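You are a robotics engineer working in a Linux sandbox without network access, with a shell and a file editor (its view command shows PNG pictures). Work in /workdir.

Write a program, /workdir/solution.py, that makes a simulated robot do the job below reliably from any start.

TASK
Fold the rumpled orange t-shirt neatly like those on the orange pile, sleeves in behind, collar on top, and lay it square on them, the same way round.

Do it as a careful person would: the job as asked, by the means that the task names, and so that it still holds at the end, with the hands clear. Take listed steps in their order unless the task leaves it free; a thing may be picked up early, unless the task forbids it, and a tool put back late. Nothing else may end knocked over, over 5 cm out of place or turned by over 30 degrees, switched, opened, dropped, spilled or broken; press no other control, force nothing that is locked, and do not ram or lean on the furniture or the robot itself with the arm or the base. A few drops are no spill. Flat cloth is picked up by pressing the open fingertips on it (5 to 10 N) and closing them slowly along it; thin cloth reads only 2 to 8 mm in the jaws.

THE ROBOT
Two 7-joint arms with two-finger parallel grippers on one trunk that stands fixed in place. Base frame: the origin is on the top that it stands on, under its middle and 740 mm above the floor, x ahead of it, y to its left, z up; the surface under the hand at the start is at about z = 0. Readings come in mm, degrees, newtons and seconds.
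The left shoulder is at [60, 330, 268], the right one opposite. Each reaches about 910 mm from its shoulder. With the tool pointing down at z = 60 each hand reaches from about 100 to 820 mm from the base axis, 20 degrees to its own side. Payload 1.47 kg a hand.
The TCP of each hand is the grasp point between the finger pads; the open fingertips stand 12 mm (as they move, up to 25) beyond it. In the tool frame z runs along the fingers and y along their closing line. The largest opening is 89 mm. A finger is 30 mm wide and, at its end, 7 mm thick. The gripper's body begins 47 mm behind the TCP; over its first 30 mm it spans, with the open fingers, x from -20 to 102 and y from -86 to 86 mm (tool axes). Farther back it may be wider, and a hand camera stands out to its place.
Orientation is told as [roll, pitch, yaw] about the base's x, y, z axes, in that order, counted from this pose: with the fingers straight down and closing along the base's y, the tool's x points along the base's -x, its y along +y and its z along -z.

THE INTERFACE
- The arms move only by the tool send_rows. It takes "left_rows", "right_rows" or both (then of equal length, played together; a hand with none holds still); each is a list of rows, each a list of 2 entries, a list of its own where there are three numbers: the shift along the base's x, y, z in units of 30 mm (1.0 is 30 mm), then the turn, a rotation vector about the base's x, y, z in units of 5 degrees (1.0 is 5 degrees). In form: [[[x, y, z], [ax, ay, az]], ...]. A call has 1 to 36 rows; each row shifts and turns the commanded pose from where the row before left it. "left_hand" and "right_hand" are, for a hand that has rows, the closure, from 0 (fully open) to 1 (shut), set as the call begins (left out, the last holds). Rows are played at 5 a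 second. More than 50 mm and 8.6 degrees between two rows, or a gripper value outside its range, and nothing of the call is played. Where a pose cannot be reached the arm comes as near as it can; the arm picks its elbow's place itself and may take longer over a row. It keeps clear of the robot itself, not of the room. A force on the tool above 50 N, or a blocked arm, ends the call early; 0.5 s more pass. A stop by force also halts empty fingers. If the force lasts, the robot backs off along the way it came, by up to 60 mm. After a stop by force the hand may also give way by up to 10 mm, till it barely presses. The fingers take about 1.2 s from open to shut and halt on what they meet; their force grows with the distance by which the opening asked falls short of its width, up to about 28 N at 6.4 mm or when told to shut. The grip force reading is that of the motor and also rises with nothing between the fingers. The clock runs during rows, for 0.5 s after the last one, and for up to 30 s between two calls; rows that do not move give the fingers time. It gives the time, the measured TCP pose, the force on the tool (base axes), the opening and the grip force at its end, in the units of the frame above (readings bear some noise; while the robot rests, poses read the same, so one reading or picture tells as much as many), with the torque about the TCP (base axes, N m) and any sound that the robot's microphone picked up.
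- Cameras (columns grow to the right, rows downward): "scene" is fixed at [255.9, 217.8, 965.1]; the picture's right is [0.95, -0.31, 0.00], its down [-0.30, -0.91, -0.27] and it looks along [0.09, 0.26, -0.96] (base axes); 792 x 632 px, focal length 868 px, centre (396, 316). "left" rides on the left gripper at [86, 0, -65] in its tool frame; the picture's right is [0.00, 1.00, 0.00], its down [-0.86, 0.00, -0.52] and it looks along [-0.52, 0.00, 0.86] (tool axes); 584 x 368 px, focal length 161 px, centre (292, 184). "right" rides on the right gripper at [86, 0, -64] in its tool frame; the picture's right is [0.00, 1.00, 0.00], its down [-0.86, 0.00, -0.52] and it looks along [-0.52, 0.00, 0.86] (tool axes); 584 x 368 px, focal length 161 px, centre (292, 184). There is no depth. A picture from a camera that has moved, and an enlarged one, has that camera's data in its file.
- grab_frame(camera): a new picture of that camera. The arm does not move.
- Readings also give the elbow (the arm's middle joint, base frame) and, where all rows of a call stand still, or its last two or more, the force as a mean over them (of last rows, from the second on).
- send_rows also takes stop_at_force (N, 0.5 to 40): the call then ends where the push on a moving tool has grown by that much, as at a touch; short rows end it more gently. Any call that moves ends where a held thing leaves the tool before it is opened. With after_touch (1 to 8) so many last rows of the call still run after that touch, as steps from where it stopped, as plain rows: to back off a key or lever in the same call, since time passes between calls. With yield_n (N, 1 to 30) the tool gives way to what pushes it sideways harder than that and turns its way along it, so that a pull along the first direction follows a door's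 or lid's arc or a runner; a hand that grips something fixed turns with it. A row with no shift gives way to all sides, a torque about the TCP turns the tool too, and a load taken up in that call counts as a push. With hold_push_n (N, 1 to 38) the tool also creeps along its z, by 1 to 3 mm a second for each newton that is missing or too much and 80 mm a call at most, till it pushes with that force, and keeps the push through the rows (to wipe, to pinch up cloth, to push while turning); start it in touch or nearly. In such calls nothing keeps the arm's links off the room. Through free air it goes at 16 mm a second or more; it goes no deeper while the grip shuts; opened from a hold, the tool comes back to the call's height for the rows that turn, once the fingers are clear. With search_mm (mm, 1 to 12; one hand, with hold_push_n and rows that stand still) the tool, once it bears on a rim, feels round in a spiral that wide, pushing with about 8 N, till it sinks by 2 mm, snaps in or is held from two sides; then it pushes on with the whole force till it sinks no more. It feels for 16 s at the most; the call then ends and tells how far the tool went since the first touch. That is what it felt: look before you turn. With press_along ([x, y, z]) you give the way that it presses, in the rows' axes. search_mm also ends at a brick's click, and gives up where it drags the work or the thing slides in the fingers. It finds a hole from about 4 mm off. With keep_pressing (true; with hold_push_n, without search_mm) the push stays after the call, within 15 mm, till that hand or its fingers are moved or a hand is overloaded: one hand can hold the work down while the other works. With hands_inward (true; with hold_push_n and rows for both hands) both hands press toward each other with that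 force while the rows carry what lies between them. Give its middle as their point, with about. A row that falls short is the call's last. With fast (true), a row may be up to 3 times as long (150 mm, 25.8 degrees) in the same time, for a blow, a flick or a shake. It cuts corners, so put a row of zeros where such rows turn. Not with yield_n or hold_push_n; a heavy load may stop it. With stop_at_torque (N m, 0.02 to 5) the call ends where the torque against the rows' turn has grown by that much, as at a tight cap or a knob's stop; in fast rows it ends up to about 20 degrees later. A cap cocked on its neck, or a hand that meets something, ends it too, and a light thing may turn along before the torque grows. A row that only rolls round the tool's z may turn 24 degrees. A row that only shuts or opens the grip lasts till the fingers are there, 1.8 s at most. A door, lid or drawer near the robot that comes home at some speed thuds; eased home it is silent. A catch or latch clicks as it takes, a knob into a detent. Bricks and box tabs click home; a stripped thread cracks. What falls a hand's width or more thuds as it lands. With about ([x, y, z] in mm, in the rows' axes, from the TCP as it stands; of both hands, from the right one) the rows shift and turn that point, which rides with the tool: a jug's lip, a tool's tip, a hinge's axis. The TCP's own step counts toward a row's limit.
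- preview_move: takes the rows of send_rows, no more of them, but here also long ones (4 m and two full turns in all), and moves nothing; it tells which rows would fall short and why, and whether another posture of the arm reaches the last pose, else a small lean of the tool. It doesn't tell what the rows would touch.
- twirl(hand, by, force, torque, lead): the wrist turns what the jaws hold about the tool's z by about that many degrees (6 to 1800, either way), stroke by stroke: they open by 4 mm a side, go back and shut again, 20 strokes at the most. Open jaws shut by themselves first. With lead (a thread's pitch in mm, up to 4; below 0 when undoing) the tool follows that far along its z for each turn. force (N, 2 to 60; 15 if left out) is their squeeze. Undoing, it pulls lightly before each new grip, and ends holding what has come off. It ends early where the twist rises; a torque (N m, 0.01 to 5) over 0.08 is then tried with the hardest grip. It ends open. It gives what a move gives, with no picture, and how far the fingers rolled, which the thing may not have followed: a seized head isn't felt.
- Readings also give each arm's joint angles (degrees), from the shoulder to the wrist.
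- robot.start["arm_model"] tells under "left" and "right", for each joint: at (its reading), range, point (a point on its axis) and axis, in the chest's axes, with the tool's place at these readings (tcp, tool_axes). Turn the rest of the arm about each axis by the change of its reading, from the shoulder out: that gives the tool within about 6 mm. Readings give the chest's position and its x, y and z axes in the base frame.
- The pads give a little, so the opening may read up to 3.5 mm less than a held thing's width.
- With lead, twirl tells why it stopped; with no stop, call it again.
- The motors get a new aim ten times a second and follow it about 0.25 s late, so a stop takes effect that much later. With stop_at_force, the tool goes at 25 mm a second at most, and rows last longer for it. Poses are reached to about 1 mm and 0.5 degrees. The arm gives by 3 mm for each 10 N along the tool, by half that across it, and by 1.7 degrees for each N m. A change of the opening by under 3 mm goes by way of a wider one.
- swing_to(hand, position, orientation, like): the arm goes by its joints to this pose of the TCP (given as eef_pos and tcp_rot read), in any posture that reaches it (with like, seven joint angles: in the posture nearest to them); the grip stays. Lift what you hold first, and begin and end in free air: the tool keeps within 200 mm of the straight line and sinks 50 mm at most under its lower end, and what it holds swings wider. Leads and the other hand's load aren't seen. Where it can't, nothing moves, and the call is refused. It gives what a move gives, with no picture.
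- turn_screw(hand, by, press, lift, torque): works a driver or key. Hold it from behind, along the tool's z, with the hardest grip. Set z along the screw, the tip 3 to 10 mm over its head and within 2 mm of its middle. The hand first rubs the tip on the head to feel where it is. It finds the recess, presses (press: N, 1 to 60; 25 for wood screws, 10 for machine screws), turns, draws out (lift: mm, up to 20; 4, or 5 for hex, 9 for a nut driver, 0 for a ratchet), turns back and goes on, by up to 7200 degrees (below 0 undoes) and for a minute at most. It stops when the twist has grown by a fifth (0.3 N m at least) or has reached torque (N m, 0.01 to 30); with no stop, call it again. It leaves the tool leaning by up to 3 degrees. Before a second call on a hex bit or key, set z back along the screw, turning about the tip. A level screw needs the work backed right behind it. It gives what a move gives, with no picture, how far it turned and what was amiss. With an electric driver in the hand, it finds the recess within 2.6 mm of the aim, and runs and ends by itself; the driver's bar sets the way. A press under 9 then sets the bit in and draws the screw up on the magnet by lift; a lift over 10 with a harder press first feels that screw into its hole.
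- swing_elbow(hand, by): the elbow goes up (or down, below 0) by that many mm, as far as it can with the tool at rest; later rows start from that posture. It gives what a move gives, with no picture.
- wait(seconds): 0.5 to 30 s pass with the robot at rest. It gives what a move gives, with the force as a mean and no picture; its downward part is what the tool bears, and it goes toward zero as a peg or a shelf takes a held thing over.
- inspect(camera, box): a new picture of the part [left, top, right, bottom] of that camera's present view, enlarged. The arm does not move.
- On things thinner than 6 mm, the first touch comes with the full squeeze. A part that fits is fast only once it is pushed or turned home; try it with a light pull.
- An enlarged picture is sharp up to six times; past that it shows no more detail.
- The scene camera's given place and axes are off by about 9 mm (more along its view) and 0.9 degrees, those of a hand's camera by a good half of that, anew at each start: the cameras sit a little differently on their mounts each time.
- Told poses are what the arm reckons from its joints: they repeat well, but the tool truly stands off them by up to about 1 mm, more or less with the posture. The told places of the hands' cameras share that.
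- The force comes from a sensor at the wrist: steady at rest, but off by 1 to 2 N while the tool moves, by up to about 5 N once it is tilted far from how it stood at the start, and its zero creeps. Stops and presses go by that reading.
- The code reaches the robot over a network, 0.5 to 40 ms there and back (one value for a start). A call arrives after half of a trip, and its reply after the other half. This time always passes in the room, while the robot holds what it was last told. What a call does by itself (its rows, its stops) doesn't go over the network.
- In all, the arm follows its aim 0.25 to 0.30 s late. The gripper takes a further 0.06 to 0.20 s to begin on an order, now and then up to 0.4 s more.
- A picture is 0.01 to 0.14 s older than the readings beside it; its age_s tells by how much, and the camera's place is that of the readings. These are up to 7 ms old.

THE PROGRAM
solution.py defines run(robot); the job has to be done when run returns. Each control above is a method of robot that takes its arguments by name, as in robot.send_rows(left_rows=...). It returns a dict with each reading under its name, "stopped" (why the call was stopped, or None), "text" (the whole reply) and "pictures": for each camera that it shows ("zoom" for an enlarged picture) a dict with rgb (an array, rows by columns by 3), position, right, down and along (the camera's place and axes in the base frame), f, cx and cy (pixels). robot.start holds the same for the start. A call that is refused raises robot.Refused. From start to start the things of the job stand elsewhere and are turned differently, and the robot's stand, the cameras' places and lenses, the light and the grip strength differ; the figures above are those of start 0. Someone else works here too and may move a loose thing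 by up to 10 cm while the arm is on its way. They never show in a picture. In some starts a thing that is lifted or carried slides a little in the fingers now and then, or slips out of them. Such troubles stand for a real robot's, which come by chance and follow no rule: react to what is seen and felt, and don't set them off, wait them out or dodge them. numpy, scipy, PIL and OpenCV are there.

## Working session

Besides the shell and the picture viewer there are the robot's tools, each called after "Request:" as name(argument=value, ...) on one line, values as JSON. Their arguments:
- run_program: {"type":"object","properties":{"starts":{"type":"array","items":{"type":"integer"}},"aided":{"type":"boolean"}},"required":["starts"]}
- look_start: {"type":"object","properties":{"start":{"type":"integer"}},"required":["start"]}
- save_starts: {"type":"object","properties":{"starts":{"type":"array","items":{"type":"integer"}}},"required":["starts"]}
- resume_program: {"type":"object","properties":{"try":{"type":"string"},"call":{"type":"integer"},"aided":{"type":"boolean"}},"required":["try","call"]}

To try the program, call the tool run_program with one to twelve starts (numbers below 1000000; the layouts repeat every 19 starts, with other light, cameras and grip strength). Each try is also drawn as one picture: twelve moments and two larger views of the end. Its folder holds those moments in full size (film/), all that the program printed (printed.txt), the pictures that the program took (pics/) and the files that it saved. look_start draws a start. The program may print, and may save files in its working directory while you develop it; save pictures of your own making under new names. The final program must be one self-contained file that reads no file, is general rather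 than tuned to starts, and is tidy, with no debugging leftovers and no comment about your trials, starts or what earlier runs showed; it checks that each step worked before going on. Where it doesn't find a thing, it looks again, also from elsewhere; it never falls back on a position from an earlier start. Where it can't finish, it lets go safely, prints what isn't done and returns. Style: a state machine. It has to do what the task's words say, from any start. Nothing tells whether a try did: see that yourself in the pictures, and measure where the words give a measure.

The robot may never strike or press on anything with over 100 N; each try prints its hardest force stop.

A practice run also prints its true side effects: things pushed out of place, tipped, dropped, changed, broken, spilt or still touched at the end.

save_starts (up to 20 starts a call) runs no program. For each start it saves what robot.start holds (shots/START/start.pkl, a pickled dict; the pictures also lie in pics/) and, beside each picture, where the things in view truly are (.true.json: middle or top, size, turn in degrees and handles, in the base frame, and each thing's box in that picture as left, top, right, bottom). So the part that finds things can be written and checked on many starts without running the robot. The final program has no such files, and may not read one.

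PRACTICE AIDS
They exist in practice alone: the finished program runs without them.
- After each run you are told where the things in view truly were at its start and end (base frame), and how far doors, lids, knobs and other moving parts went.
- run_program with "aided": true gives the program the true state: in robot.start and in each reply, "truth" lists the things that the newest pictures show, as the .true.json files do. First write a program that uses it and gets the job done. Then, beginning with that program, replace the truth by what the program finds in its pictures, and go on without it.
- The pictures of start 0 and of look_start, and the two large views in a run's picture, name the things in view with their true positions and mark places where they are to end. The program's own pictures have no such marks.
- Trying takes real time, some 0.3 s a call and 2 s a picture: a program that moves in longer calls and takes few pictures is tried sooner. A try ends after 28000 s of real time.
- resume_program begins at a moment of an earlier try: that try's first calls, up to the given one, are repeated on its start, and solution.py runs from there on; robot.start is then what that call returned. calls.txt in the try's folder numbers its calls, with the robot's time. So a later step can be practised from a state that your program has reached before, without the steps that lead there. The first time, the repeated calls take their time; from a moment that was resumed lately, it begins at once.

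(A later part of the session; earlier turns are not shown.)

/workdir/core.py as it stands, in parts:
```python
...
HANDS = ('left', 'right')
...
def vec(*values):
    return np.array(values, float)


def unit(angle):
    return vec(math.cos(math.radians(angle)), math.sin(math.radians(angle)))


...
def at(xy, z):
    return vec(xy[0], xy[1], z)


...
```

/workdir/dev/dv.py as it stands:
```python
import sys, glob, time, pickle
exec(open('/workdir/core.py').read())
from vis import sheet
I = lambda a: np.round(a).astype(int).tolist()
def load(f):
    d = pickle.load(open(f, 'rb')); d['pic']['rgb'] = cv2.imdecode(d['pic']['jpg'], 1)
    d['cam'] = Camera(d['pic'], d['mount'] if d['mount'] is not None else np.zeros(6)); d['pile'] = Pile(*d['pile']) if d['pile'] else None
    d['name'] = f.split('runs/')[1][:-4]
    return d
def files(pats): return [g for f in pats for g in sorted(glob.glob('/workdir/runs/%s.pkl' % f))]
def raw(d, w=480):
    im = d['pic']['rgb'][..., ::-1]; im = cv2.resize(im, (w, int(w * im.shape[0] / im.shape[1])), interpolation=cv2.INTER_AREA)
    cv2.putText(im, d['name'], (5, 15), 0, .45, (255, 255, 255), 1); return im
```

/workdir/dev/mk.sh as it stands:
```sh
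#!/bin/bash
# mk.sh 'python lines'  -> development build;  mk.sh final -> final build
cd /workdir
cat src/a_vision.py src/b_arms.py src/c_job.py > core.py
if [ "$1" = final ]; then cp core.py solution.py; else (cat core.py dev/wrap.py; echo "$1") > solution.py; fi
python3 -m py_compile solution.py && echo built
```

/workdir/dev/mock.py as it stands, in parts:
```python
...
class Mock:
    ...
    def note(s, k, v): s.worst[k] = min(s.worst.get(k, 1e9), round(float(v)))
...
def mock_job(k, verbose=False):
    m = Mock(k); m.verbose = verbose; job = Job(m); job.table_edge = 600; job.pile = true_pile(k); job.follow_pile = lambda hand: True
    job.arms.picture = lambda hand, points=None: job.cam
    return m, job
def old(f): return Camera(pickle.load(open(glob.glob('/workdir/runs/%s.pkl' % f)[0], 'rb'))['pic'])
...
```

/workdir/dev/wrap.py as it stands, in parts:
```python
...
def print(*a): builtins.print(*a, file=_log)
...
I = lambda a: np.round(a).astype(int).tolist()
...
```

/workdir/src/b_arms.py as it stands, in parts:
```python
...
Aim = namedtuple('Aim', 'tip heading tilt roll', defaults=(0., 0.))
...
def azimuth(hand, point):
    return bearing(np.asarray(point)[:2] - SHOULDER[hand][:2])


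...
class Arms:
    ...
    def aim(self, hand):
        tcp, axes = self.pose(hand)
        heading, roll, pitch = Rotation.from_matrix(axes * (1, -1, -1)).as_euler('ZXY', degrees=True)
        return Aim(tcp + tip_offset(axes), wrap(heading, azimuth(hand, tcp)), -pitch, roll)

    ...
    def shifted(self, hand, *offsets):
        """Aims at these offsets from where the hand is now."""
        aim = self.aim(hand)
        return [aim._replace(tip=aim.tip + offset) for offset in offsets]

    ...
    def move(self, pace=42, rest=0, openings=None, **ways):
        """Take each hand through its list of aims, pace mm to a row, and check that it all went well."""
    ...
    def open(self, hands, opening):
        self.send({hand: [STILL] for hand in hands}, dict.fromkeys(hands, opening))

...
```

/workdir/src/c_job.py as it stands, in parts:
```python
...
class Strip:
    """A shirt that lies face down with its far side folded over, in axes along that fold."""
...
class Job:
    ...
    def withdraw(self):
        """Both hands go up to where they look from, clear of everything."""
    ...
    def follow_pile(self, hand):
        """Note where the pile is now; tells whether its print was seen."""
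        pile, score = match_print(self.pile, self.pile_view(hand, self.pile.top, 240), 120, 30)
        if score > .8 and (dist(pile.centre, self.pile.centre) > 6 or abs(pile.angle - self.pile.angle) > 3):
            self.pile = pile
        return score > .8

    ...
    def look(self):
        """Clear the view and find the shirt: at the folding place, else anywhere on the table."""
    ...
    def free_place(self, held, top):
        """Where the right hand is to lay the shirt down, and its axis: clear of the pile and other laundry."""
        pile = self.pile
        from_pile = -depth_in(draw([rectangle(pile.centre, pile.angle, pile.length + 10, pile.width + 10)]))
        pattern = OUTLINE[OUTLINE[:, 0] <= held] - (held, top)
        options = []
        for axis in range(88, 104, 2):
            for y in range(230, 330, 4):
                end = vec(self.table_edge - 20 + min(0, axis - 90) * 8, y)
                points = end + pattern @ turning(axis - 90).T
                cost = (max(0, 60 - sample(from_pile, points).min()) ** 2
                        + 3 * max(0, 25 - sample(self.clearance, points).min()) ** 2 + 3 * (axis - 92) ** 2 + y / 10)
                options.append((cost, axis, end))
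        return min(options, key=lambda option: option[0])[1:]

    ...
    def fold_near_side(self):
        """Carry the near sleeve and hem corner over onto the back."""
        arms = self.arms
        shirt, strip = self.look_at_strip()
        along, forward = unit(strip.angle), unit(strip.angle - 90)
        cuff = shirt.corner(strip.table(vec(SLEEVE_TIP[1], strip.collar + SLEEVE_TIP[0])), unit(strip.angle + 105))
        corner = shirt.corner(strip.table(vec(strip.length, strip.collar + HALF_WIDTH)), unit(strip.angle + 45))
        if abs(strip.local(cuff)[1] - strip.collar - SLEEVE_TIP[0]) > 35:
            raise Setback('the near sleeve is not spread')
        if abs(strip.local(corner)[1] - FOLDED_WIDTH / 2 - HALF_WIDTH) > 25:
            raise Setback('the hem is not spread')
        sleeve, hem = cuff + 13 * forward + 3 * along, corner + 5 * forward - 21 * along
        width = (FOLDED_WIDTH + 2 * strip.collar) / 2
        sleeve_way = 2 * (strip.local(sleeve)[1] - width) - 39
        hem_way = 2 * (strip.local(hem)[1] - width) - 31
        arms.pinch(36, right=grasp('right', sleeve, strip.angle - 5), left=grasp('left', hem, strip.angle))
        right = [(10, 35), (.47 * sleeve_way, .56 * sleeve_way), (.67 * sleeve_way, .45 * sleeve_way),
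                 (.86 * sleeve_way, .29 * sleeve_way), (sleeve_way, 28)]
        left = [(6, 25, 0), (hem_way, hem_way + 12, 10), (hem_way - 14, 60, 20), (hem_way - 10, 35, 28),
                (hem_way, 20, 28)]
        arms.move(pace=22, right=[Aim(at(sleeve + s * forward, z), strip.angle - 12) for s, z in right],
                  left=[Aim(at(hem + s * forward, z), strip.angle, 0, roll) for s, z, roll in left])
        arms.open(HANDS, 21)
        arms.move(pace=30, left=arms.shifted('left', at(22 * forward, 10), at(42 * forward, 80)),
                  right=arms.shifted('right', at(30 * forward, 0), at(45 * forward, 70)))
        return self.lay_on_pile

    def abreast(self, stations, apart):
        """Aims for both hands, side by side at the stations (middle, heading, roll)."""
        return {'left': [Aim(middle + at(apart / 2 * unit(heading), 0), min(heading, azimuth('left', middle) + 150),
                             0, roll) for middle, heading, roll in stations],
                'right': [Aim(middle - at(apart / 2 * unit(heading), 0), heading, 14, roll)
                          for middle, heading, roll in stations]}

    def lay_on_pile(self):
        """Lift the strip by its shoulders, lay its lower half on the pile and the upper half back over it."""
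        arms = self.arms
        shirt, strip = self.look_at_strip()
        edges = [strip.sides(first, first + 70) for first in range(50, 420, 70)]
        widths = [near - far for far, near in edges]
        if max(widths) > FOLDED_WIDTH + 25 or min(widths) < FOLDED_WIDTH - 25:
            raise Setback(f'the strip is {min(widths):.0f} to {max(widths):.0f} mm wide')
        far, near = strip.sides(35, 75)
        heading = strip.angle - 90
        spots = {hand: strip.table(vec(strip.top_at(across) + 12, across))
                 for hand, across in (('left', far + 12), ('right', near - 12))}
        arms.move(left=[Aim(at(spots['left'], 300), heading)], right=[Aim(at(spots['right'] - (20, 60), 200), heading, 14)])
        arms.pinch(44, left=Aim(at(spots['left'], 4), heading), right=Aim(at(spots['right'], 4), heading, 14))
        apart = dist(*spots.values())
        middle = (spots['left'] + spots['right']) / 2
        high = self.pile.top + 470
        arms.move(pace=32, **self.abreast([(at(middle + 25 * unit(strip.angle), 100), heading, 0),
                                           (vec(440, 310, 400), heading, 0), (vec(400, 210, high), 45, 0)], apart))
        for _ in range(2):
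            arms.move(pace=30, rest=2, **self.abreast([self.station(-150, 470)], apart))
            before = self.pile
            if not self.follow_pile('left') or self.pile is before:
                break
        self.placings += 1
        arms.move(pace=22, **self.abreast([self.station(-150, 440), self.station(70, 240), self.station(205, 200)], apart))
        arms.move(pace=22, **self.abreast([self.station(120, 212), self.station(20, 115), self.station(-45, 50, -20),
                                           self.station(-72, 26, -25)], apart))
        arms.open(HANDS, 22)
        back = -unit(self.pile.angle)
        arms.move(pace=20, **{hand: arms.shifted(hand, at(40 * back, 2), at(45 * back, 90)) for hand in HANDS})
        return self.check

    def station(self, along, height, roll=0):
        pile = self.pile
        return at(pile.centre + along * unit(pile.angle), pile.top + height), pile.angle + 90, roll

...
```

```bash
cd /workdir/dev; cat > t3mock.py <<'E'
from mock import *
def run_t3(k, verbose=False):
    m, job = mock_job(k, False)
    job.cam = old('020_start2/012_flapB'); job.withdraw()
    job.look_at_strip = lambda: (lambda sh: (sh, Strip(sh, 97)))(job.look())
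    m.worst = {}; f = m.send_rows
    def g(**kw):
        keep = m.worst; m.worst = {}; r = f(**kw)
        if verbose: print('    ', I(m.p['left']), I(m.p['right']), I(job.arms.aim('left')[1:]), m.worst)
        for kk, v in keep.items(): m.note(kk, v)
        return r
    m.send_rows = g
    job.lay_on_pile(); print(k, I(job.pile.centre), job.pile.angle, m.worst)
if len(sys.argv) > 1: run_t3(int(sys.argv[1]), True)
else:
    for k in range(19): run_t3(k)
E
python3 t3mock.py 4; python3 t3mock.py
```

```text
     [439, 500, 590] [345, 19, 346] [15, 22, 0] {'lex': 46, 'lreach': 67, 'lj7': 164, 'lj6': 83, 'rex': 68, 'rreach': 166, 'rj7': 89, 'rj6': 99, 'gap': 285, 'post': 192}
     [593, 279, 323] [400, 204, 225] [15, 22, 0] {'lex': 45, 'lreach': 76, 'lj7': 157, 'lj6': 84, 'rex': 70, 'rreach': 95, 'rj7': 98, 'rj6': 103, 'gap': 63, 'post': 130}
     [593, 279, 36] [420, 264, 38] [10, 0, 0] {'lex': 169, 'lreach': 119, 'lj7': 151, 'lj6': 103, 'rex': 155, 'rreach': 58, 'rj7': 112, 'rj6': 119, 'gap': 7, 'post': 119}
     [593, 279, 36] [420, 264, 38] [10, 0, 0] {'lex': 247, 'lreach': 188, 'lj7': 151, 'lj6': 139, 'rex': 188, 'rreach': 64, 'rj7': 112, 'rj6': 132, 'gap': 32, 'post': 119}
     [593, 279, 36] [420, 264, 38] [10, 0, 0] {'lex': 247, 'lreach': 188, 'lj7': 151, 'lj6': 139, 'rex': 188, 'rreach': 64, 'rj7': 112, 'rj6': 132, 'gap': 32, 'post': 119}
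     [468, 278, 544] [337, 147, 546] [10, 0, 0] {'lex': 102, 'lreach': 43, 'lj7': 122, 'lj6': 65, 'rex': 87, 'rreach': 38, 'rj7': 99, 'rj6': 95, 'gap': -24, 'post': 29}
     [218, 125, 543] [244, -28, 545] [45, 7, 0] {'lex': -60, 'lreach': 52, 'lj7': 79, 'lj6': 53, 'rex': 43, 'rreach': 56, 'rj7': 135, 'rj6': 77, 'gap': 16, 'post': 117}
     [143, 78, 543] [214, -81, 545] [72, 2, 0] {'lex': 6, 'lreach': 93, 'lj7': 30, 'lj6': 58, 'rex': 37, 'rreach': 103, 'rj7': 121, 'rj6': 69, 'gap': 26, 'post': 73}
     [468, 223, 273] [538, 64, 275] [80, 0, 0] {'lex': -21, 'lreach': 107, 'lj7': 29, 'lj6': 61, 'rex': 29, 'rreach': 62, 'rj7': 85, 'rj6': 72, 'gap': 35, 'post': 73}
     [204, 115, 98] [279, -58, 97] [114, 0, 0] {'lex': -37, 'lreach': 231, 'lj7': -6, 'lj6': 105, 'rex': -11, 'rreach': 80, 'rj7': 86, 'rj6': 101, 'gap': 38, 'post': 38}
     [204, 115, 98] [279, -58, 97] [92, 8, -25] {'lex': -32, 'lreach': 455, 'lj7': -6, 'lj6': 136, 'rex': -11, 'rreach': 455, 'rj7': 134, 'rj6': 170, 'gap': 41, 'post': 38}
     [163, 98, 189] [239, -81, 189] [92, 8, -25] {'lex': -40, 'lreach': 385, 'lj7': -11, 'lj6': 110, 'rex': 5, 'rreach': 397, 'rj7': 155, 'rj6': 121, 'gap': 23, 'post': -14}
4 [317, 57] 24.0 {'lex': -60, 'lreach': 43, 'lj7': -11, 'lj6': 53, 'rex': -11, 'rreach': 38, 'rj7': 85, 'rj6': 69, 'gap': -24, 'post': -14, 'swings': -2}
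0 [322, 51] -14.0 {'lex': -64, 'lreach': 43, 'lj7': -7, 'lj6': 54, 'rex': -29, 'rreach': 37, 'rj7': 88, 'rj6': 78, 'gap': -24, 'post': -17, 'swings': -2}
1 [346, -30] 23.0 {'lex': -63, 'lreach': 43, 'lj7': -22, 'lj6': 59, 'rex': -44, 'rreach': 38, 'rj7': -10, 'rj6': 63, 'gap': -24, 'post': -1, 'swings': -2}
2 [315, 46] 22.0 {'lex': -61, 'lreach': 43, 'lj7': -14, 'lj6': 54, 'rex': -61, 'rreach': 39, 'rj7': 86, 'rj6': 69, 'gap': -24, 'post': -15, 'swings': -2}
3 [358, -52] -12.0 {'lex': -60, 'lreach': 43, 'lj7': 6, 'lj6': 53, 'rex': -28, 'rreach': 38, 'rj7': 90, 'rj6': 68, 'gap': -22, 'post': 34, 'swings': -2}
4 [317, 57] 24.0 {'lex': -60, 'lreach': 43, 'lj7': -11, 'lj6': 53, 'rex': -11, 'rreach': 38, 'rj7': 85, 'rj6': 69, 'gap': -24, 'post': -14, 'swings': -2}
5 [358, 79] 10.0 {'lex': -60, 'lreach': 44, 'lj7': -19, 'lj6': 53, 'rex': -10, 'rreach': 39, 'rj7': 91, 'rj6': 74, 'gap': -22, 'post': 29, 'swings': -2}
6 [310, -71] -28.0 {'lex': -45, 'lreach': 41, 'lj7': 14, 'lj6': 58, 'rex': -26, 'rreach': 37, 'rj7': 87, 'rj6': 66, 'gap': -24, 'post': -14, 'swings': -1}
7 [316, -56] 22.0 {'lex': -61, 'lreach': 43, 'lj7': -20, 'lj6': 57, 'rex': -79, 'rreach': 37, 'rj7': -18, 'rj6': 53, 'gap': -23, 'post': -30, 'swings': -5}
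8 [343, 21] -12.0 {'lex': -63, 'lreach': 42, 'lj7': 6, 'lj6': 54, 'rex': -23, 'rreach': 38, 'rj7': 89, 'rj6': 77, 'gap': -24, 'post': 15, 'swings': -1}
9 [360, 43] -26.0 {'lex': -60, 'lreach': 43, 'lj7': 0, 'lj6': 55, 'rex': 26, 'rreach': 39, 'rj7': 90, 'rj6': 79, 'gap': -36, 'post': 2, 'swings': -2}
10 [313, 26] 19.0 {'lex': -61, 'lreach': 43, 'lj7': -16, 'lj6': 54, 'rex': -50, 'rreach': 38, 'rj7': 87, 'rj6': 68, 'gap': -24, 'post': -17, 'swings': -2}
11 [356, 24] -17.0 {'lex': -59, 'lreach': 42, 'lj7': 5, 'lj6': 55, 'rex': -11, 'rreach': 38, 'rj7': 90, 'rj6': 78, 'gap': -23, 'post': 16, 'swings': -2}
12 [341, 105] -9.0 {'lex': -65, 'lreach': 43, 'lj7': 0, 'lj6': 50, 'rex': 41, 'rreach': 39, 'rj7': 91, 'rj6': 79, 'gap': -36, 'post': 2, 'swings': -2}
13 [333, 44] 12.0 {'lex': -63, 'lreach': 43, 'lj7': -17, 'lj6': 52, 'rex': -53, 'rreach': 39, 'rj7': 89, 'rj6': 72, 'gap': -22, 'post': 13, 'swings': -2}
14 [354, 44] 16.0 {'lex': -55, 'lreach': 43, 'lj7': -15, 'lj6': 55, 'rex': -63, 'rreach': 38, 'rj7': 88, 'rj6': 71, 'gap': -24, 'post': 28, 'swings': -2}
15 [349, 18] -22.0 {'lex': -52, 'lreach': 44, 'lj7': 1, 'lj6': 55, 'rex': -14, 'rreach': 38, 'rj7': 89, 'rj6': 78, 'gap': -24, 'post': -2, 'swings': -2}
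16 [314, 68] 24.0 {'lex': -61, 'lreach': 42, 'lj7': -15, 'lj6': 54, 'rex': -65, 'rreach': 40, 'rj7': 86, 'rj6': 70, 'gap': -24, 'post': -15, 'swings': -2}
17 [356, 89] 2.0 {'lex': -56, 'lreach': 43, 'lj7': -12, 'lj6': 52, 'rex': 21, 'rreach': 38, 'rj7': 91, 'rj6': 77, 'gap': -23, 'post': 23, 'swings': -2}
18 [342, -29] 12.0 {'lex': -49, 'lreach': 43, 'lj7': -11, 'lj6': 51, 'rex': -65, 'rreach': 38, 'rj7': 84, 'rj6': 62, 'gap': -23, 'post': 11, 'swings': -2}
```

```bash
cd /workdir/src && python3 - <<'E'
s = open('c_job.py').read()
old = s[s.index("    def abreast("):s.index("    def lay_on_pile(")]
new = '''    def abreast(self, apart, *stations):
        """Aims for both hands, side by side at the stations (middle, heading); the left wrist turns only so far."""
        ways = {'left': [], 'right': []}
        for middle, heading in stations:
            half = at(apart / 2 * unit(heading), 0)
            ways['left'].append(Aim(middle + half, min(heading, azimuth('left', middle + half) + 160)))
            ways['right'].append(Aim(middle - half, heading, 14))
        return ways

'''
s = s.replace(old, new)
old = s[s.index("        high = self.pile.top + 470"):s.index("        arms.open(HANDS, 22)")]
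new = '''        arms.move(pace=32, **self.abreast(apart, (at(middle + 15 * unit(strip.angle), 100), heading),
                                          (vec(475, 245, 330), 25), (vec(430, 170, self.pile.top + 470), 55)))
        for _ in range(2):
            arms.move(pace=30, rest=2, **self.abreast(apart, self.station(-125, 470)))
            before = self.pile
            if not self.follow_pile('left') or self.pile is before:
                break
        self.placings += 1
        arms.move(pace=22, **self.abreast(apart, self.station(-125, 440), self.station(80, 245),
                                          self.station(205, 200)))
        arms.move(pace=22, **self.abreast(apart, self.station(120, 212), self.station(20, 115),
                                          self.station(-72, 28)))
'''
s = s.replace(old, new)
s = s.replace("def station(self, along, height, roll=0):", "def station(self, along, height):").replace("pile.angle + 90, roll", "pile.angle + 90")
s = s.replace("right=arms.shifted('right', at(30 * forward, 0), at(45 * forward, 70)))", "right=arms.shifted('right', at(24 * forward, 0), at(24 * forward - 15 * along, 70)))")
s = s.replace("end = vec(self.table_edge - 20 + min(0, axis - 90) * 8, y)", "end = vec(self.table_edge - 25 + min(0, axis - 90) * 8, y)")
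open('c_job.py', 'w').write(s)
E
cd ../dev; ./mk.sh "MOST_STEPS = 11"; python3 t3mock.py | cut -c1-160
```

```text
built
0 [322, 51] -14.0 {'lex': -63, 'lreach': 43, 'lj7': 40, 'lj6': 55, 'rex': -30, 'rreach': 42, 'rj7': 88, 'rj6': 77, 'gap': 0, 'post': 85, 'swings': -1}
1 [346, -30] 23.0 {'lex': -23, 'lreach': 43, 'lj7': 17, 'lj6': 57, 'rex': -48, 'rreach': 42, 'rj7': 65, 'rj6': 63, 'gap': 0, 'post': 82}
2 [315, 46] 22.0 {'lex': -59, 'lreach': 43, 'lj7': 2, 'lj6': 55, 'rex': -28, 'rreach': 42, 'rj7': 89, 'rj6': 68, 'gap': 3, 'post': 84, 'swings': -1}
3 [358, -52] -12.0 {'lex': -59, 'lreach': 43, 'lj7': 44, 'lj6': 58, 'rex': -37, 'rreach': 43, 'rj7': 90, 'rj6': 69, 'gap': 14, 'post': 112, 'swings': -1}
4 [317, 57] 24.0 {'lex': -59, 'lreach': 43, 'lj7': 3, 'lj6': 53, 'rex': -18, 'rreach': 42, 'rj7': 89, 'rj6': 68, 'gap': 7, 'post': 98, 'swings': -1}
5 [358, 79] 10.0 {'lex': -52, 'lreach': 43, 'lj7': 21, 'lj6': 52, 'rex': 6, 'rreach': 42, 'rj7': 91, 'rj6': 73, 'gap': 16, 'post': 116, 'swings': -1}
6 [310, -71] -28.0 {'lex': -45, 'lreach': 42, 'lj7': 63, 'lj6': 60, 'rex': -58, 'rreach': 43, 'rj7': 87, 'rj6': 65, 'gap': 2, 'post': 92}
7 [316, -56] 22.0 {'lex': -50, 'lreach': 43, 'lj7': 23, 'lj6': 57, 'rex': -82, 'rreach': 43, 'rj7': 42, 'rj6': 59, 'gap': 6, 'post': 44, 'swings': -3}
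8 [343, 21] -12.0 {'lex': -57, 'lreach': 42, 'lj7': 44, 'lj6': 57, 'rex': -20, 'rreach': 42, 'rj7': 89, 'rj6': 76, 'gap': 4, 'post': 117, 'swings': -1}
9 [360, 43] -26.0 {'lex': -57, 'lreach': 42, 'lj7': 65, 'lj6': 58, 'rex': 6, 'rreach': 42, 'rj7': 90, 'rj6': 79, 'gap': 8, 'post': 92, 'swings': -1}
10 [313, 26] 19.0 {'lex': -47, 'lreach': 43, 'lj7': 4, 'lj6': 56, 'rex': -57, 'rreach': 42, 'rj7': 87, 'rj6': 66, 'gap': 3, 'post': 81, 'swings': -1}
11 [356, 24] -17.0 {'lex': -59, 'lreach': 42, 'lj7': 54, 'lj6': 58, 'rex': -16, 'rreach': 42, 'rj7': 90, 'rj6': 77, 'gap': 6, 'post': 118, 'swings': -1}
12 [341, 105] -9.0 {'lex': -57, 'lreach': 43, 'lj7': 42, 'lj6': 54, 'rex': 32, 'rreach': 42, 'rj7': 91, 'rj6': 79, 'gap': -17, 'post': 97, 'swings': -1}
13 [333, 44] 12.0 {'lex': -59, 'lreach': 42, 'lj7': 15, 'lj6': 50, 'rex': -21, 'rreach': 43, 'rj7': 89, 'rj6': 71, 'gap': 17, 'post': 101, 'swings': -1}
14 [354, 44] 16.0 {'lex': -57, 'lreach': 43, 'lj7': 13, 'lj6': 57, 'rex': -20, 'rreach': 42, 'rj7': 89, 'rj6': 70, 'gap': 2, 'post': 120, 'swings': -1}
15 [349, 18] -22.0 {'lex': -56, 'lreach': 43, 'lj7': 58, 'lj6': 58, 'rex': -22, 'rreach': 43, 'rj7': 89, 'rj6': 78, 'gap': 5, 'post': 101, 'swings': -1}
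16 [314, 68] 24.0 {'lex': -60, 'lreach': 42, 'lj7': 1, 'lj6': 55, 'rex': -6, 'rreach': 43, 'rj7': 90, 'rj6': 69, 'gap': 1, 'post': 97, 'swings': -1}
17 [356, 89] 2.0 {'lex': -50, 'lreach': 43, 'lj7': 31, 'lj6': 54, 'rex': 21, 'rreach': 41, 'rj7': 91, 'rj6': 76, 'gap': 5, 'post': 105, 'swings': -1}
18 [342, -29] 12.0 {'lex': -52, 'lreach': 42, 'lj7': 13, 'lj6': 56, 'rex': -52, 'rreach': 42, 'rj7': 89, 'rj6': 66, 'gap': 12, 'post': 72, 'swings': -1}
```

```bash
cd /workdir; ls; wc -l src/*.py dev/wrap.py; cat dev/mk.sh; cat src/a_vision.py
```

```text
__pycache__
core.py
dev
pics
runs
shots
solution.py
src
start0
  370 src/a_vision.py
  222 src/b_arms.py
  519 src/c_job.py
   83 dev/wrap.py
 1194 total
#!/bin/bash
# mk.sh 'python lines'  -> development build;  mk.sh final -> final build
cd /workdir
cat src/a_vision.py src/b_arms.py src/c_job.py > core.py
if [ "$1" = final ]; then cp core.py solution.py; else (cat core.py dev/wrap.py; echo "$1") > solution.py; fi
python3 -m py_compile solution.py && echo built
"""Fold a rumpled t-shirt like those on the pile and lay it square on them.

The shirt is shaken out and laid flat with its collar to the robot's right, both
sides are folded onto its back, and the strip is folded in half as it is laid on
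the pile. Every step starts from a fresh look; what went wrong is spread again.
Lengths are in mm and angles in degrees, in the base frame.
"""
import math
from collections import namedtuple

import cv2
import numpy as np
from scipy.optimize import least_squares, minimize
from scipy.spatial.transform import Rotation

HANDS = ('left', 'right')
UP = np.array([0., 0., 1.])


# ---------------------------------------------------------------- geometry

def vec(*values):
    return np.array(values, float)


def unit(angle):
    return vec(math.cos(math.radians(angle)), math.sin(math.radians(angle)))


def bearing(v):
    return math.degrees(math.atan2(v[1], v[0]))


def wrap(angle, about=0., period=360.):
    return (angle - about + period / 2) % period - period / 2 + about


def turning(angle):
    return np.column_stack([unit(angle), unit(angle + 90)])


def at(xy, z):
    return vec(xy[0], xy[1], z)


def dist(a, b):
    return float(np.linalg.norm(np.subtract(a, b)))


def densify(corners, spacing):
    """Evenly spaced points round a closed polygon."""
    sides = zip(corners, np.roll(corners, -1, axis=0))
    return np.vstack([np.linspace(a, b, max(1, round(dist(a, b) / spacing)), endpoint=False)
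                      for a, b in sides])


def rectangle(centre, angle, length, width):
    corners = vec((1, 1), (-1, 1), (-1, -1), (1, -1)) * (length / 2, width / 2)
    return centre + corners @ turning(angle).T


# ------------------------------------------------------ maps of the table top

MAP_ORIGIN = vec(0, -400)
MAP_SHAPE = (1320, 720)      # one pixel to the mm; rows run along y


def disc(diameter):
    return cv2.getStructuringElement(cv2.MORPH_ELLIPSE, (diameter, diameter))


def morph(mask, operation, diameter):
    return cv2.morphologyEx(mask.astype(np.uint8), operation, disc(diameter)) > 0


def draw(polygons, cell=1):
    mask = np.zeros((MAP_SHAPE[0] // cell, MAP_SHAPE[1] // cell), np.uint8)
    for polygon in polygons:
        if len(polygon) > 2:
            pixels = (polygon - MAP_ORIGIN - (cell - 1) / 2) / cell
            cv2.fillPoly(mask, [np.round(pixels * 16).astype(np.int32)], 1, shift=4)
    return mask.view(bool)


def sample(grid, points):
    pixels = np.round(points - MAP_ORIGIN).astype(int)
    return grid[np.clip(pixels[..., 1], 0, MAP_SHAPE[0] - 1), np.clip(pixels[..., 0], 0, MAP_SHAPE[1] - 1)]


def points_of(mask):
    return np.argwhere(mask)[:, ::-1] + MAP_ORIGIN


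def outlines(mask, least_area):
    """Outer outlines of the mask's blobs, the largest first."""
    found = cv2.findContours(mask.astype(np.uint8), cv2.RETR_EXTERNAL, cv2.CHAIN_APPROX_NONE)[0]
    found = sorted((c for c in found if cv2.contourArea(c) >= least_area), key=cv2.contourArea, reverse=True)
    return [c[:, 0] + MAP_ORIGIN for c in found]


def depth_in(mask):
    """Distance to the mask's edge: positive inside, negative outside."""
    inner, outer = (cv2.distanceTransform(m.astype(np.uint8), cv2.DIST_L2, 5) for m in (mask, ~mask))
    return np.where(mask, inner - .5, .5 - outer)


class Camera:
    """A picture and where it was taken; mount corrects the told place and axes."""

    def __init__(self, picture, mount=np.zeros(6)):
        axes = np.column_stack([picture['right'], picture['down'], picture['along']])
        self.picture = picture
        self.position = picture['position'] + axes @ mount[:3]
        self.axes = axes @ Rotation.from_rotvec(mount[3:], degrees=True).as_matrix()
        self.lens = vec((picture['f'], 0, picture['cx'] - .5), (0, picture['f'], picture['cy'] - .5), (0, 0, 1))

    def project(self, points):
        rays = (np.asarray(points, float) - self.position) @ self.axes @ self.lens.T
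        return rays[..., :2] / np.maximum(rays[..., 2:], 1.)

    def onto(self, points, z):
        """Where the sight lines through the points meet the level z."""
        rays = np.asarray(points, float) - self.position
        return (self.position + rays * (z - self.position[2]) / rays[..., 2:])[..., :2]

    def plan(self, z):
        """The picture redrawn as a map of the level z."""
        plane = np.column_stack([(1, 0, 0), (0, 1, 0), at(MAP_ORIGIN, z) - self.position])
        return cv2.warpPerspective(self.picture['rgb'], self.lens @ self.axes.T @ plane, MAP_SHAPE[::-1],
                                   flags=cv2.INTER_LINEAR | cv2.WARP_INVERSE_MAP)


class View:
    """What a camera shows of one level, sorted by colour."""

    def __init__(self, camera, z):
        self.camera, self.z = camera, z
        r, g, b = cv2.split(cv2.GaussianBlur(camera.plan(z), (0, 0), 1).astype(np.float32))
        hue = (g - b) / np.maximum(r - b, 1)
        self.seen = morph(r + g + b > 0, cv2.MORPH_ERODE, 9)
        self.table = (g > 1.05 * r) & (g > 1.05 * b) & (g > 35)
        self.red = morph((r > 1.5 * g) & (hue < .22) & (r > 45), cv2.MORPH_OPEN, 7)
        self.orange = morph((r - g > .22 * r) & (r - b > .45 * r) & (hue > .24) & (hue < .56) & (r > 40),
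                            cv2.MORPH_OPEN, 5)
        self.cloth = draw(outlines(morph(self.orange, cv2.MORPH_CLOSE, 5), 300))
        self.paleness = b / np.maximum(r, 1)
        self.ink = morph(self.cloth, cv2.MORPH_ERODE, 9) & (self.paleness > .5) & (r > g) & (r > 110)


# ------------------------------------------------------------------ the pile

Pile = namedtuple('Pile', 'centre angle length width top ink')
Pile.__doc__ = 'angle points from the collar to the fold; ink is the print, in the axes of the pile.'


def edge_bearing(outline, guess):
    """Bearing of a rectangle's sides, from the parts of its outline that run straight."""
    chords = np.roll(outline, -60, axis=0) - outline
    bearings = wrap(np.degrees(np.arctan2(chords[:, 1], chords[:, 0])), guess, 90)
    return float(np.median(bearings[abs(bearings - guess) < 12])) if (abs(bearings - guess) < 12).any() else guess


def find_pile(view):
    """The most rectangular orange thing that shows a whole print."""
    best, best_fill = None, .85
    for outline in outlines(view.cloth, 25000):
        blob = draw([outline])
        ink, body = points_of(view.ink & blob), points_of(blob)
        if len(ink) < 600:
            continue
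        angle = bearing(np.linalg.eigh(np.cov(ink.T))[1][:, 0])
        if (ink.mean(0) - body.mean(0)) @ unit(angle) < 0:
            angle += 180
        angle = wrap(edge_bearing(outline, angle))
        low, high = np.percentile(body @ turning(angle), [3, 97], axis=0)
        length, width = (high - low) / .94
        fill = len(body) / (length * width)
        if fill > best_fill and 160 < width < 300 and 180 < length < 330:
            centre = turning(angle) @ vec((low[0] + high[0]) / 2, ink.mean(0) @ unit(angle + 90))
            best = Pile(centre, angle, length, width, view.z, (ink - centre) @ turning(angle))
            best_fill = fill
    return best


def print_of(pile):
    return pile.centre + pile.ink @ turning(pile.angle).T


def print_middle(view, pile):
    """The weighted middle of the pile's print, to a fraction of a mm."""
    near = morph(draw([cv2.convexHull(np.float32(print_of(pile)))[:, 0]]), cv2.MORPH_DILATE, 17)
    near &= morph(view.cloth, cv2.MORPH_ERODE, 9)
    weights = np.clip((view.paleness[near] - np.median(view.paleness[near]) - .08) / .4, 0, 1)
    return at(weights @ points_of(near) / weights.sum(), view.z)


def pile_shadow(pile, view, margin):
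    """The part of the view's map that the pile hides."""
    corners = rectangle(pile.centre, pile.angle, pile.length + 2 * margin, pile.width + 2 * margin)
    box = [at(corner, z) for corner in corners for z in (0, pile.top)]
    return draw([cv2.convexHull(view.camera.onto(box, view.z).astype(np.float32))[:, 0]])


def match_print(pile, view, reach, turn):
    """Where the view shows the pile's print: the pile as it would then lie, and how well that fits."""
    picture = cv2.GaussianBlur(view.ink.astype(np.float32), (0, 0), 2.5)
    half = int(np.abs(pile.ink).max()) + 30
    picture = cv2.copyMakeBorder(picture, *[half + reach] * 4, cv2.BORDER_CONSTANT)
    x, y = np.round(pile.centre - MAP_ORIGIN).astype(int)
    window = picture[y:y + 2 * (half + reach) + 1, x:x + 2 * (half + reach) + 1]
    best = (pile, 0.)
    for angle in pile.angle + np.arange(-turn, turn + 1, 1.5):
        pattern = np.zeros((2 * half + 1, 2 * half + 1), np.float32)
        columns, rows = np.round(pile.ink @ turning(angle).T + half).astype(int).T
        pattern[rows, columns] = 1
        scores = cv2.matchTemplate(window, cv2.GaussianBlur(pattern, (0, 0), 2.5), cv2.TM_CCORR_NORMED)
        _, score, _, place = cv2.minMaxLoc(scores)
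        if score > best[1]:
            best = (pile._replace(centre=vec(x, y) + MAP_ORIGIN + place - reach, angle=angle), score)
    return best


def calibrate(sightings):
    """The camera's mount and the height of a mark, from sightings (camera, mark) made from all sides."""
    def errors(unknown):
        misses = [Camera(camera.picture, unknown[:6]).project(unknown[6:]) - camera.project(mark)
                  for camera, mark in sightings]
        scales = [[dist(camera.position, mark) / camera.picture['f']] for camera, mark in sightings]
        return np.concatenate([(np.array(misses) * scales).ravel() / .6, unknown[:3] / 3, unknown[3:6] / .35])
    solution = least_squares(errors, vec(*np.zeros(6), *sightings[0][1]), loss='soft_l1', f_scale=2).x
    return solution[:6], float(solution[8])


# ------------------------------------------------------------------ the shirt
# The flat shirt has its own axes: u across from the middle, v from the collar to the hem.

HALF_WIDTH, LENGTH = 177., 486.
NECK, SHOULDER_SEAM = vec(58, 0), vec(150, 38)
SLEEVE_TIP, HEM_CORNER = vec(268, 112), vec(HALF_WIDTH, LENGTH)
HALF_OUTLINE = vec((20, 19), (38, 14), (50, 7), NECK, (72, 8), SHOULDER_SEAM, SLEEVE_TIP, (215, 204),
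                   (HALF_WIDTH, 194), HEM_CORNER)
OUTLINE = densify(np.vstack([HALF_OUTLINE, HALF_OUTLINE[::-1] * (-1, 1)]), 5)
MIDDLE = vec(0, 225)
CHEST = vec(0, 150)
CELL = 3


class Pose:
    """A shirt lying with one straight fold at most: x, y, angle, fold angle, fold distance, two shrinkages."""
    STEP = vec(12, 12, 5, 8, 15, .04, .04)

    def __init__(self, values):
        self.values = np.asarray(values, float)
        self.angle, self.normal, self.fold = self.values[2], unit(self.values[3]), self.values[4]

    def beyond(self, points):
        return (points - MIDDLE) @ self.normal - self.fold

    def place(self, points):
        folded = points - MIDDLE - 2 * np.maximum(self.beyond(points), 0)[..., None] * self.normal
        return self.values[:2] + (folded * (1 - self.values[5:])) @ turning(self.angle).T

    def layers(self):
        placed, over = self.place(OUTLINE), self.beyond(OUTLINE) > 0
        return placed[~over], placed[over]

    def covered(self, point):
        """Whether another part of the shirt lies on or under this point."""
        beyond = self.beyond(point)
        other = self.layers()[0 if beyond > 0 else 1].astype(np.float32)
        return abs(beyond) > 55 and len(other) > 2 and cv2.pointPolygonTest(other, self.place(point), True) > -12


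def radial_profile(points, centre):
    offsets = points - centre
    bins = (np.degrees(np.arctan2(offsets[:, 1], offsets[:, 0])) // 6).astype(int) % 60
    profile = np.zeros(60)
    np.maximum.at(profile, bins, np.hypot(*offsets.T))
    return profile


def fold_catalogue():
    """Folded shapes with their centroids and radial profiles, to start the fit from."""
    folds = [(angle, fold) for angle in range(0, 360, 12) for fold in range(0, 260, 35)]
    entries = []
    for angle, fold in folds:
        layers = Pose((360, 260, 0, angle, fold, 0, 0)).layers()
        if len(layers[1]) > 15 or not entries or fold == 245 and angle == 0:
            centroid = np.argwhere(draw(layers, CELL)).mean(0)[::-1] * CELL + MAP_ORIGIN
            entries.append((angle, fold, vec(360, 260) - centroid, radial_profile(np.vstack(layers), centroid)))
    return entries


class Shirt:
    """The loose shirt as one view shows it."""

    def __init__(self, view, outline, hidden):
        self.outline, self.mask = outline, draw([outline])
        self.ink = points_of(view.ink & self.mask)
        self.centre = points_of(self.mask).mean(0)
        self.area = int(self.mask.sum())
        self.depth = depth_in(self.mask)
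        self.hidden = morph(hidden, cv2.MORPH_DILATE, 9)
        self.pose, self.fit = None, 0.

    def recognise(self, catalogue):
        """Fit the folded pattern to the outline; fit is their overlap, from 0 to 1."""
        def coarse(mask):
            return cv2.resize(mask.astype(np.float32), None, fx=1 / CELL, fy=1 / CELL, interpolation=cv2.INTER_AREA)
        inside = coarse(morph(self.mask, cv2.MORPH_DILATE, 3))
        outside = (1 - inside) * (1 - coarse(self.hidden))
        total = inside.sum()

        def misfit(values):
            mask = draw(Pose(values).layers(), CELL).view(np.uint8)
            count = cv2.countNonZero(mask)
            overlap = cv2.mean(inside, mask)[0] * count / (total + cv2.mean(outside, mask)[0] * count)
            return 1 - overlap + .8 * (values[5:] ** 2).sum() + 8 * (np.minimum(values[5:], 0) ** 2).sum()

        def refine(values, evaluations):
            simplex = values + np.vstack([np.zeros(7), np.diag(Pose.STEP)])
            found = minimize(misfit, values, method='Nelder-Mead',
                             options={'initial_simplex': simplex, 'maxfev': evaluations})
            return found.fun, found.x

        seen = radial_profile(self.outline, self.centre)
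        turned = np.array([np.roll(seen, -k) for k in range(60)]) / seen.mean()
        guesses = []
        for angle, fold, offset, profile in catalogue:
            gaps = np.abs(turned - profile / profile.mean()).mean(1)
            dips = np.flatnonzero((gaps <= np.roll(gaps, 1)) & (gaps <= np.roll(gaps, -1)))
            for k in dips[np.argsort(gaps[dips])[:2]]:
                values = vec(*(self.centre + turning(6 * k) @ offset), 6 * k, angle, fold, .03, .03)
                guesses.append((misfit(values), values))
        for keep, evaluations in ((24, 70), (7, 200), (2, 350)):
            guesses = [refine(values, evaluations) for _, values in sorted(guesses, key=lambda g: g[0])[:keep]]
        cost, values = min(guesses, key=lambda g: g[0])
        self.pose, self.fit = Pose(values), 1 - cost

    def snap(self, points, pivot, reach=40, turn=15):
        """Shift and turn the points onto the outline: gives that move, and the mean miss that is left."""
        shifts = np.mgrid[-reach:reach + 1:2, -reach:reach + 1:2].reshape(2, -1).T
        best = (np.inf,)
        for angle in np.arange(-turn, turn + 1, 2.5):
            tried = pivot + (points - pivot) @ turning(angle).T + shifts[:, None]
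            misses = np.where(sample(self.hidden, tried), 3, np.minimum(abs(sample(self.depth, tried)), 12)).mean(1)
            costs = misses + np.hypot(*shifts.T) / 60 + abs(angle) / 40
            k = int(np.argmin(costs))
            if costs[k] < best[0]:
                best = (costs[k], angle, shifts[k], misses[k])
        _, angle, shift, miss = best
        return (lambda p: pivot + (p - pivot) @ turning(angle).T + shift), float(miss)

    def local(self, mark, radius):
        """A map from the pattern to the table that holds near the mark, and its mean miss."""
        near = OUTLINE[np.hypot(*(OUTLINE - mark).T) < radius]
        near = near[(self.pose.beyond(near) > 0) == (self.pose.beyond(mark) > 0)]
        move, miss = self.snap(self.pose.place(near), self.pose.place(mark))
        return (lambda p: move(self.pose.place(p))), miss

    def corner(self, guess, outward, reach=60):
        """The point of the outline near the guess that lies farthest in that direction."""
        gaps = np.hypot(*(self.outline - guess).T)
        near = self.outline[gaps < max(reach, gaps.min() + 15)]
        return near[np.argmax(near @ outward)]

    def within(self, point, depth):
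        """The nearest place that lies that deep inside the outline."""
        inner = points_of(self.depth >= min(depth, self.depth.max()))
        return inner[np.argmin(np.hypot(*(inner - point).T))]
```

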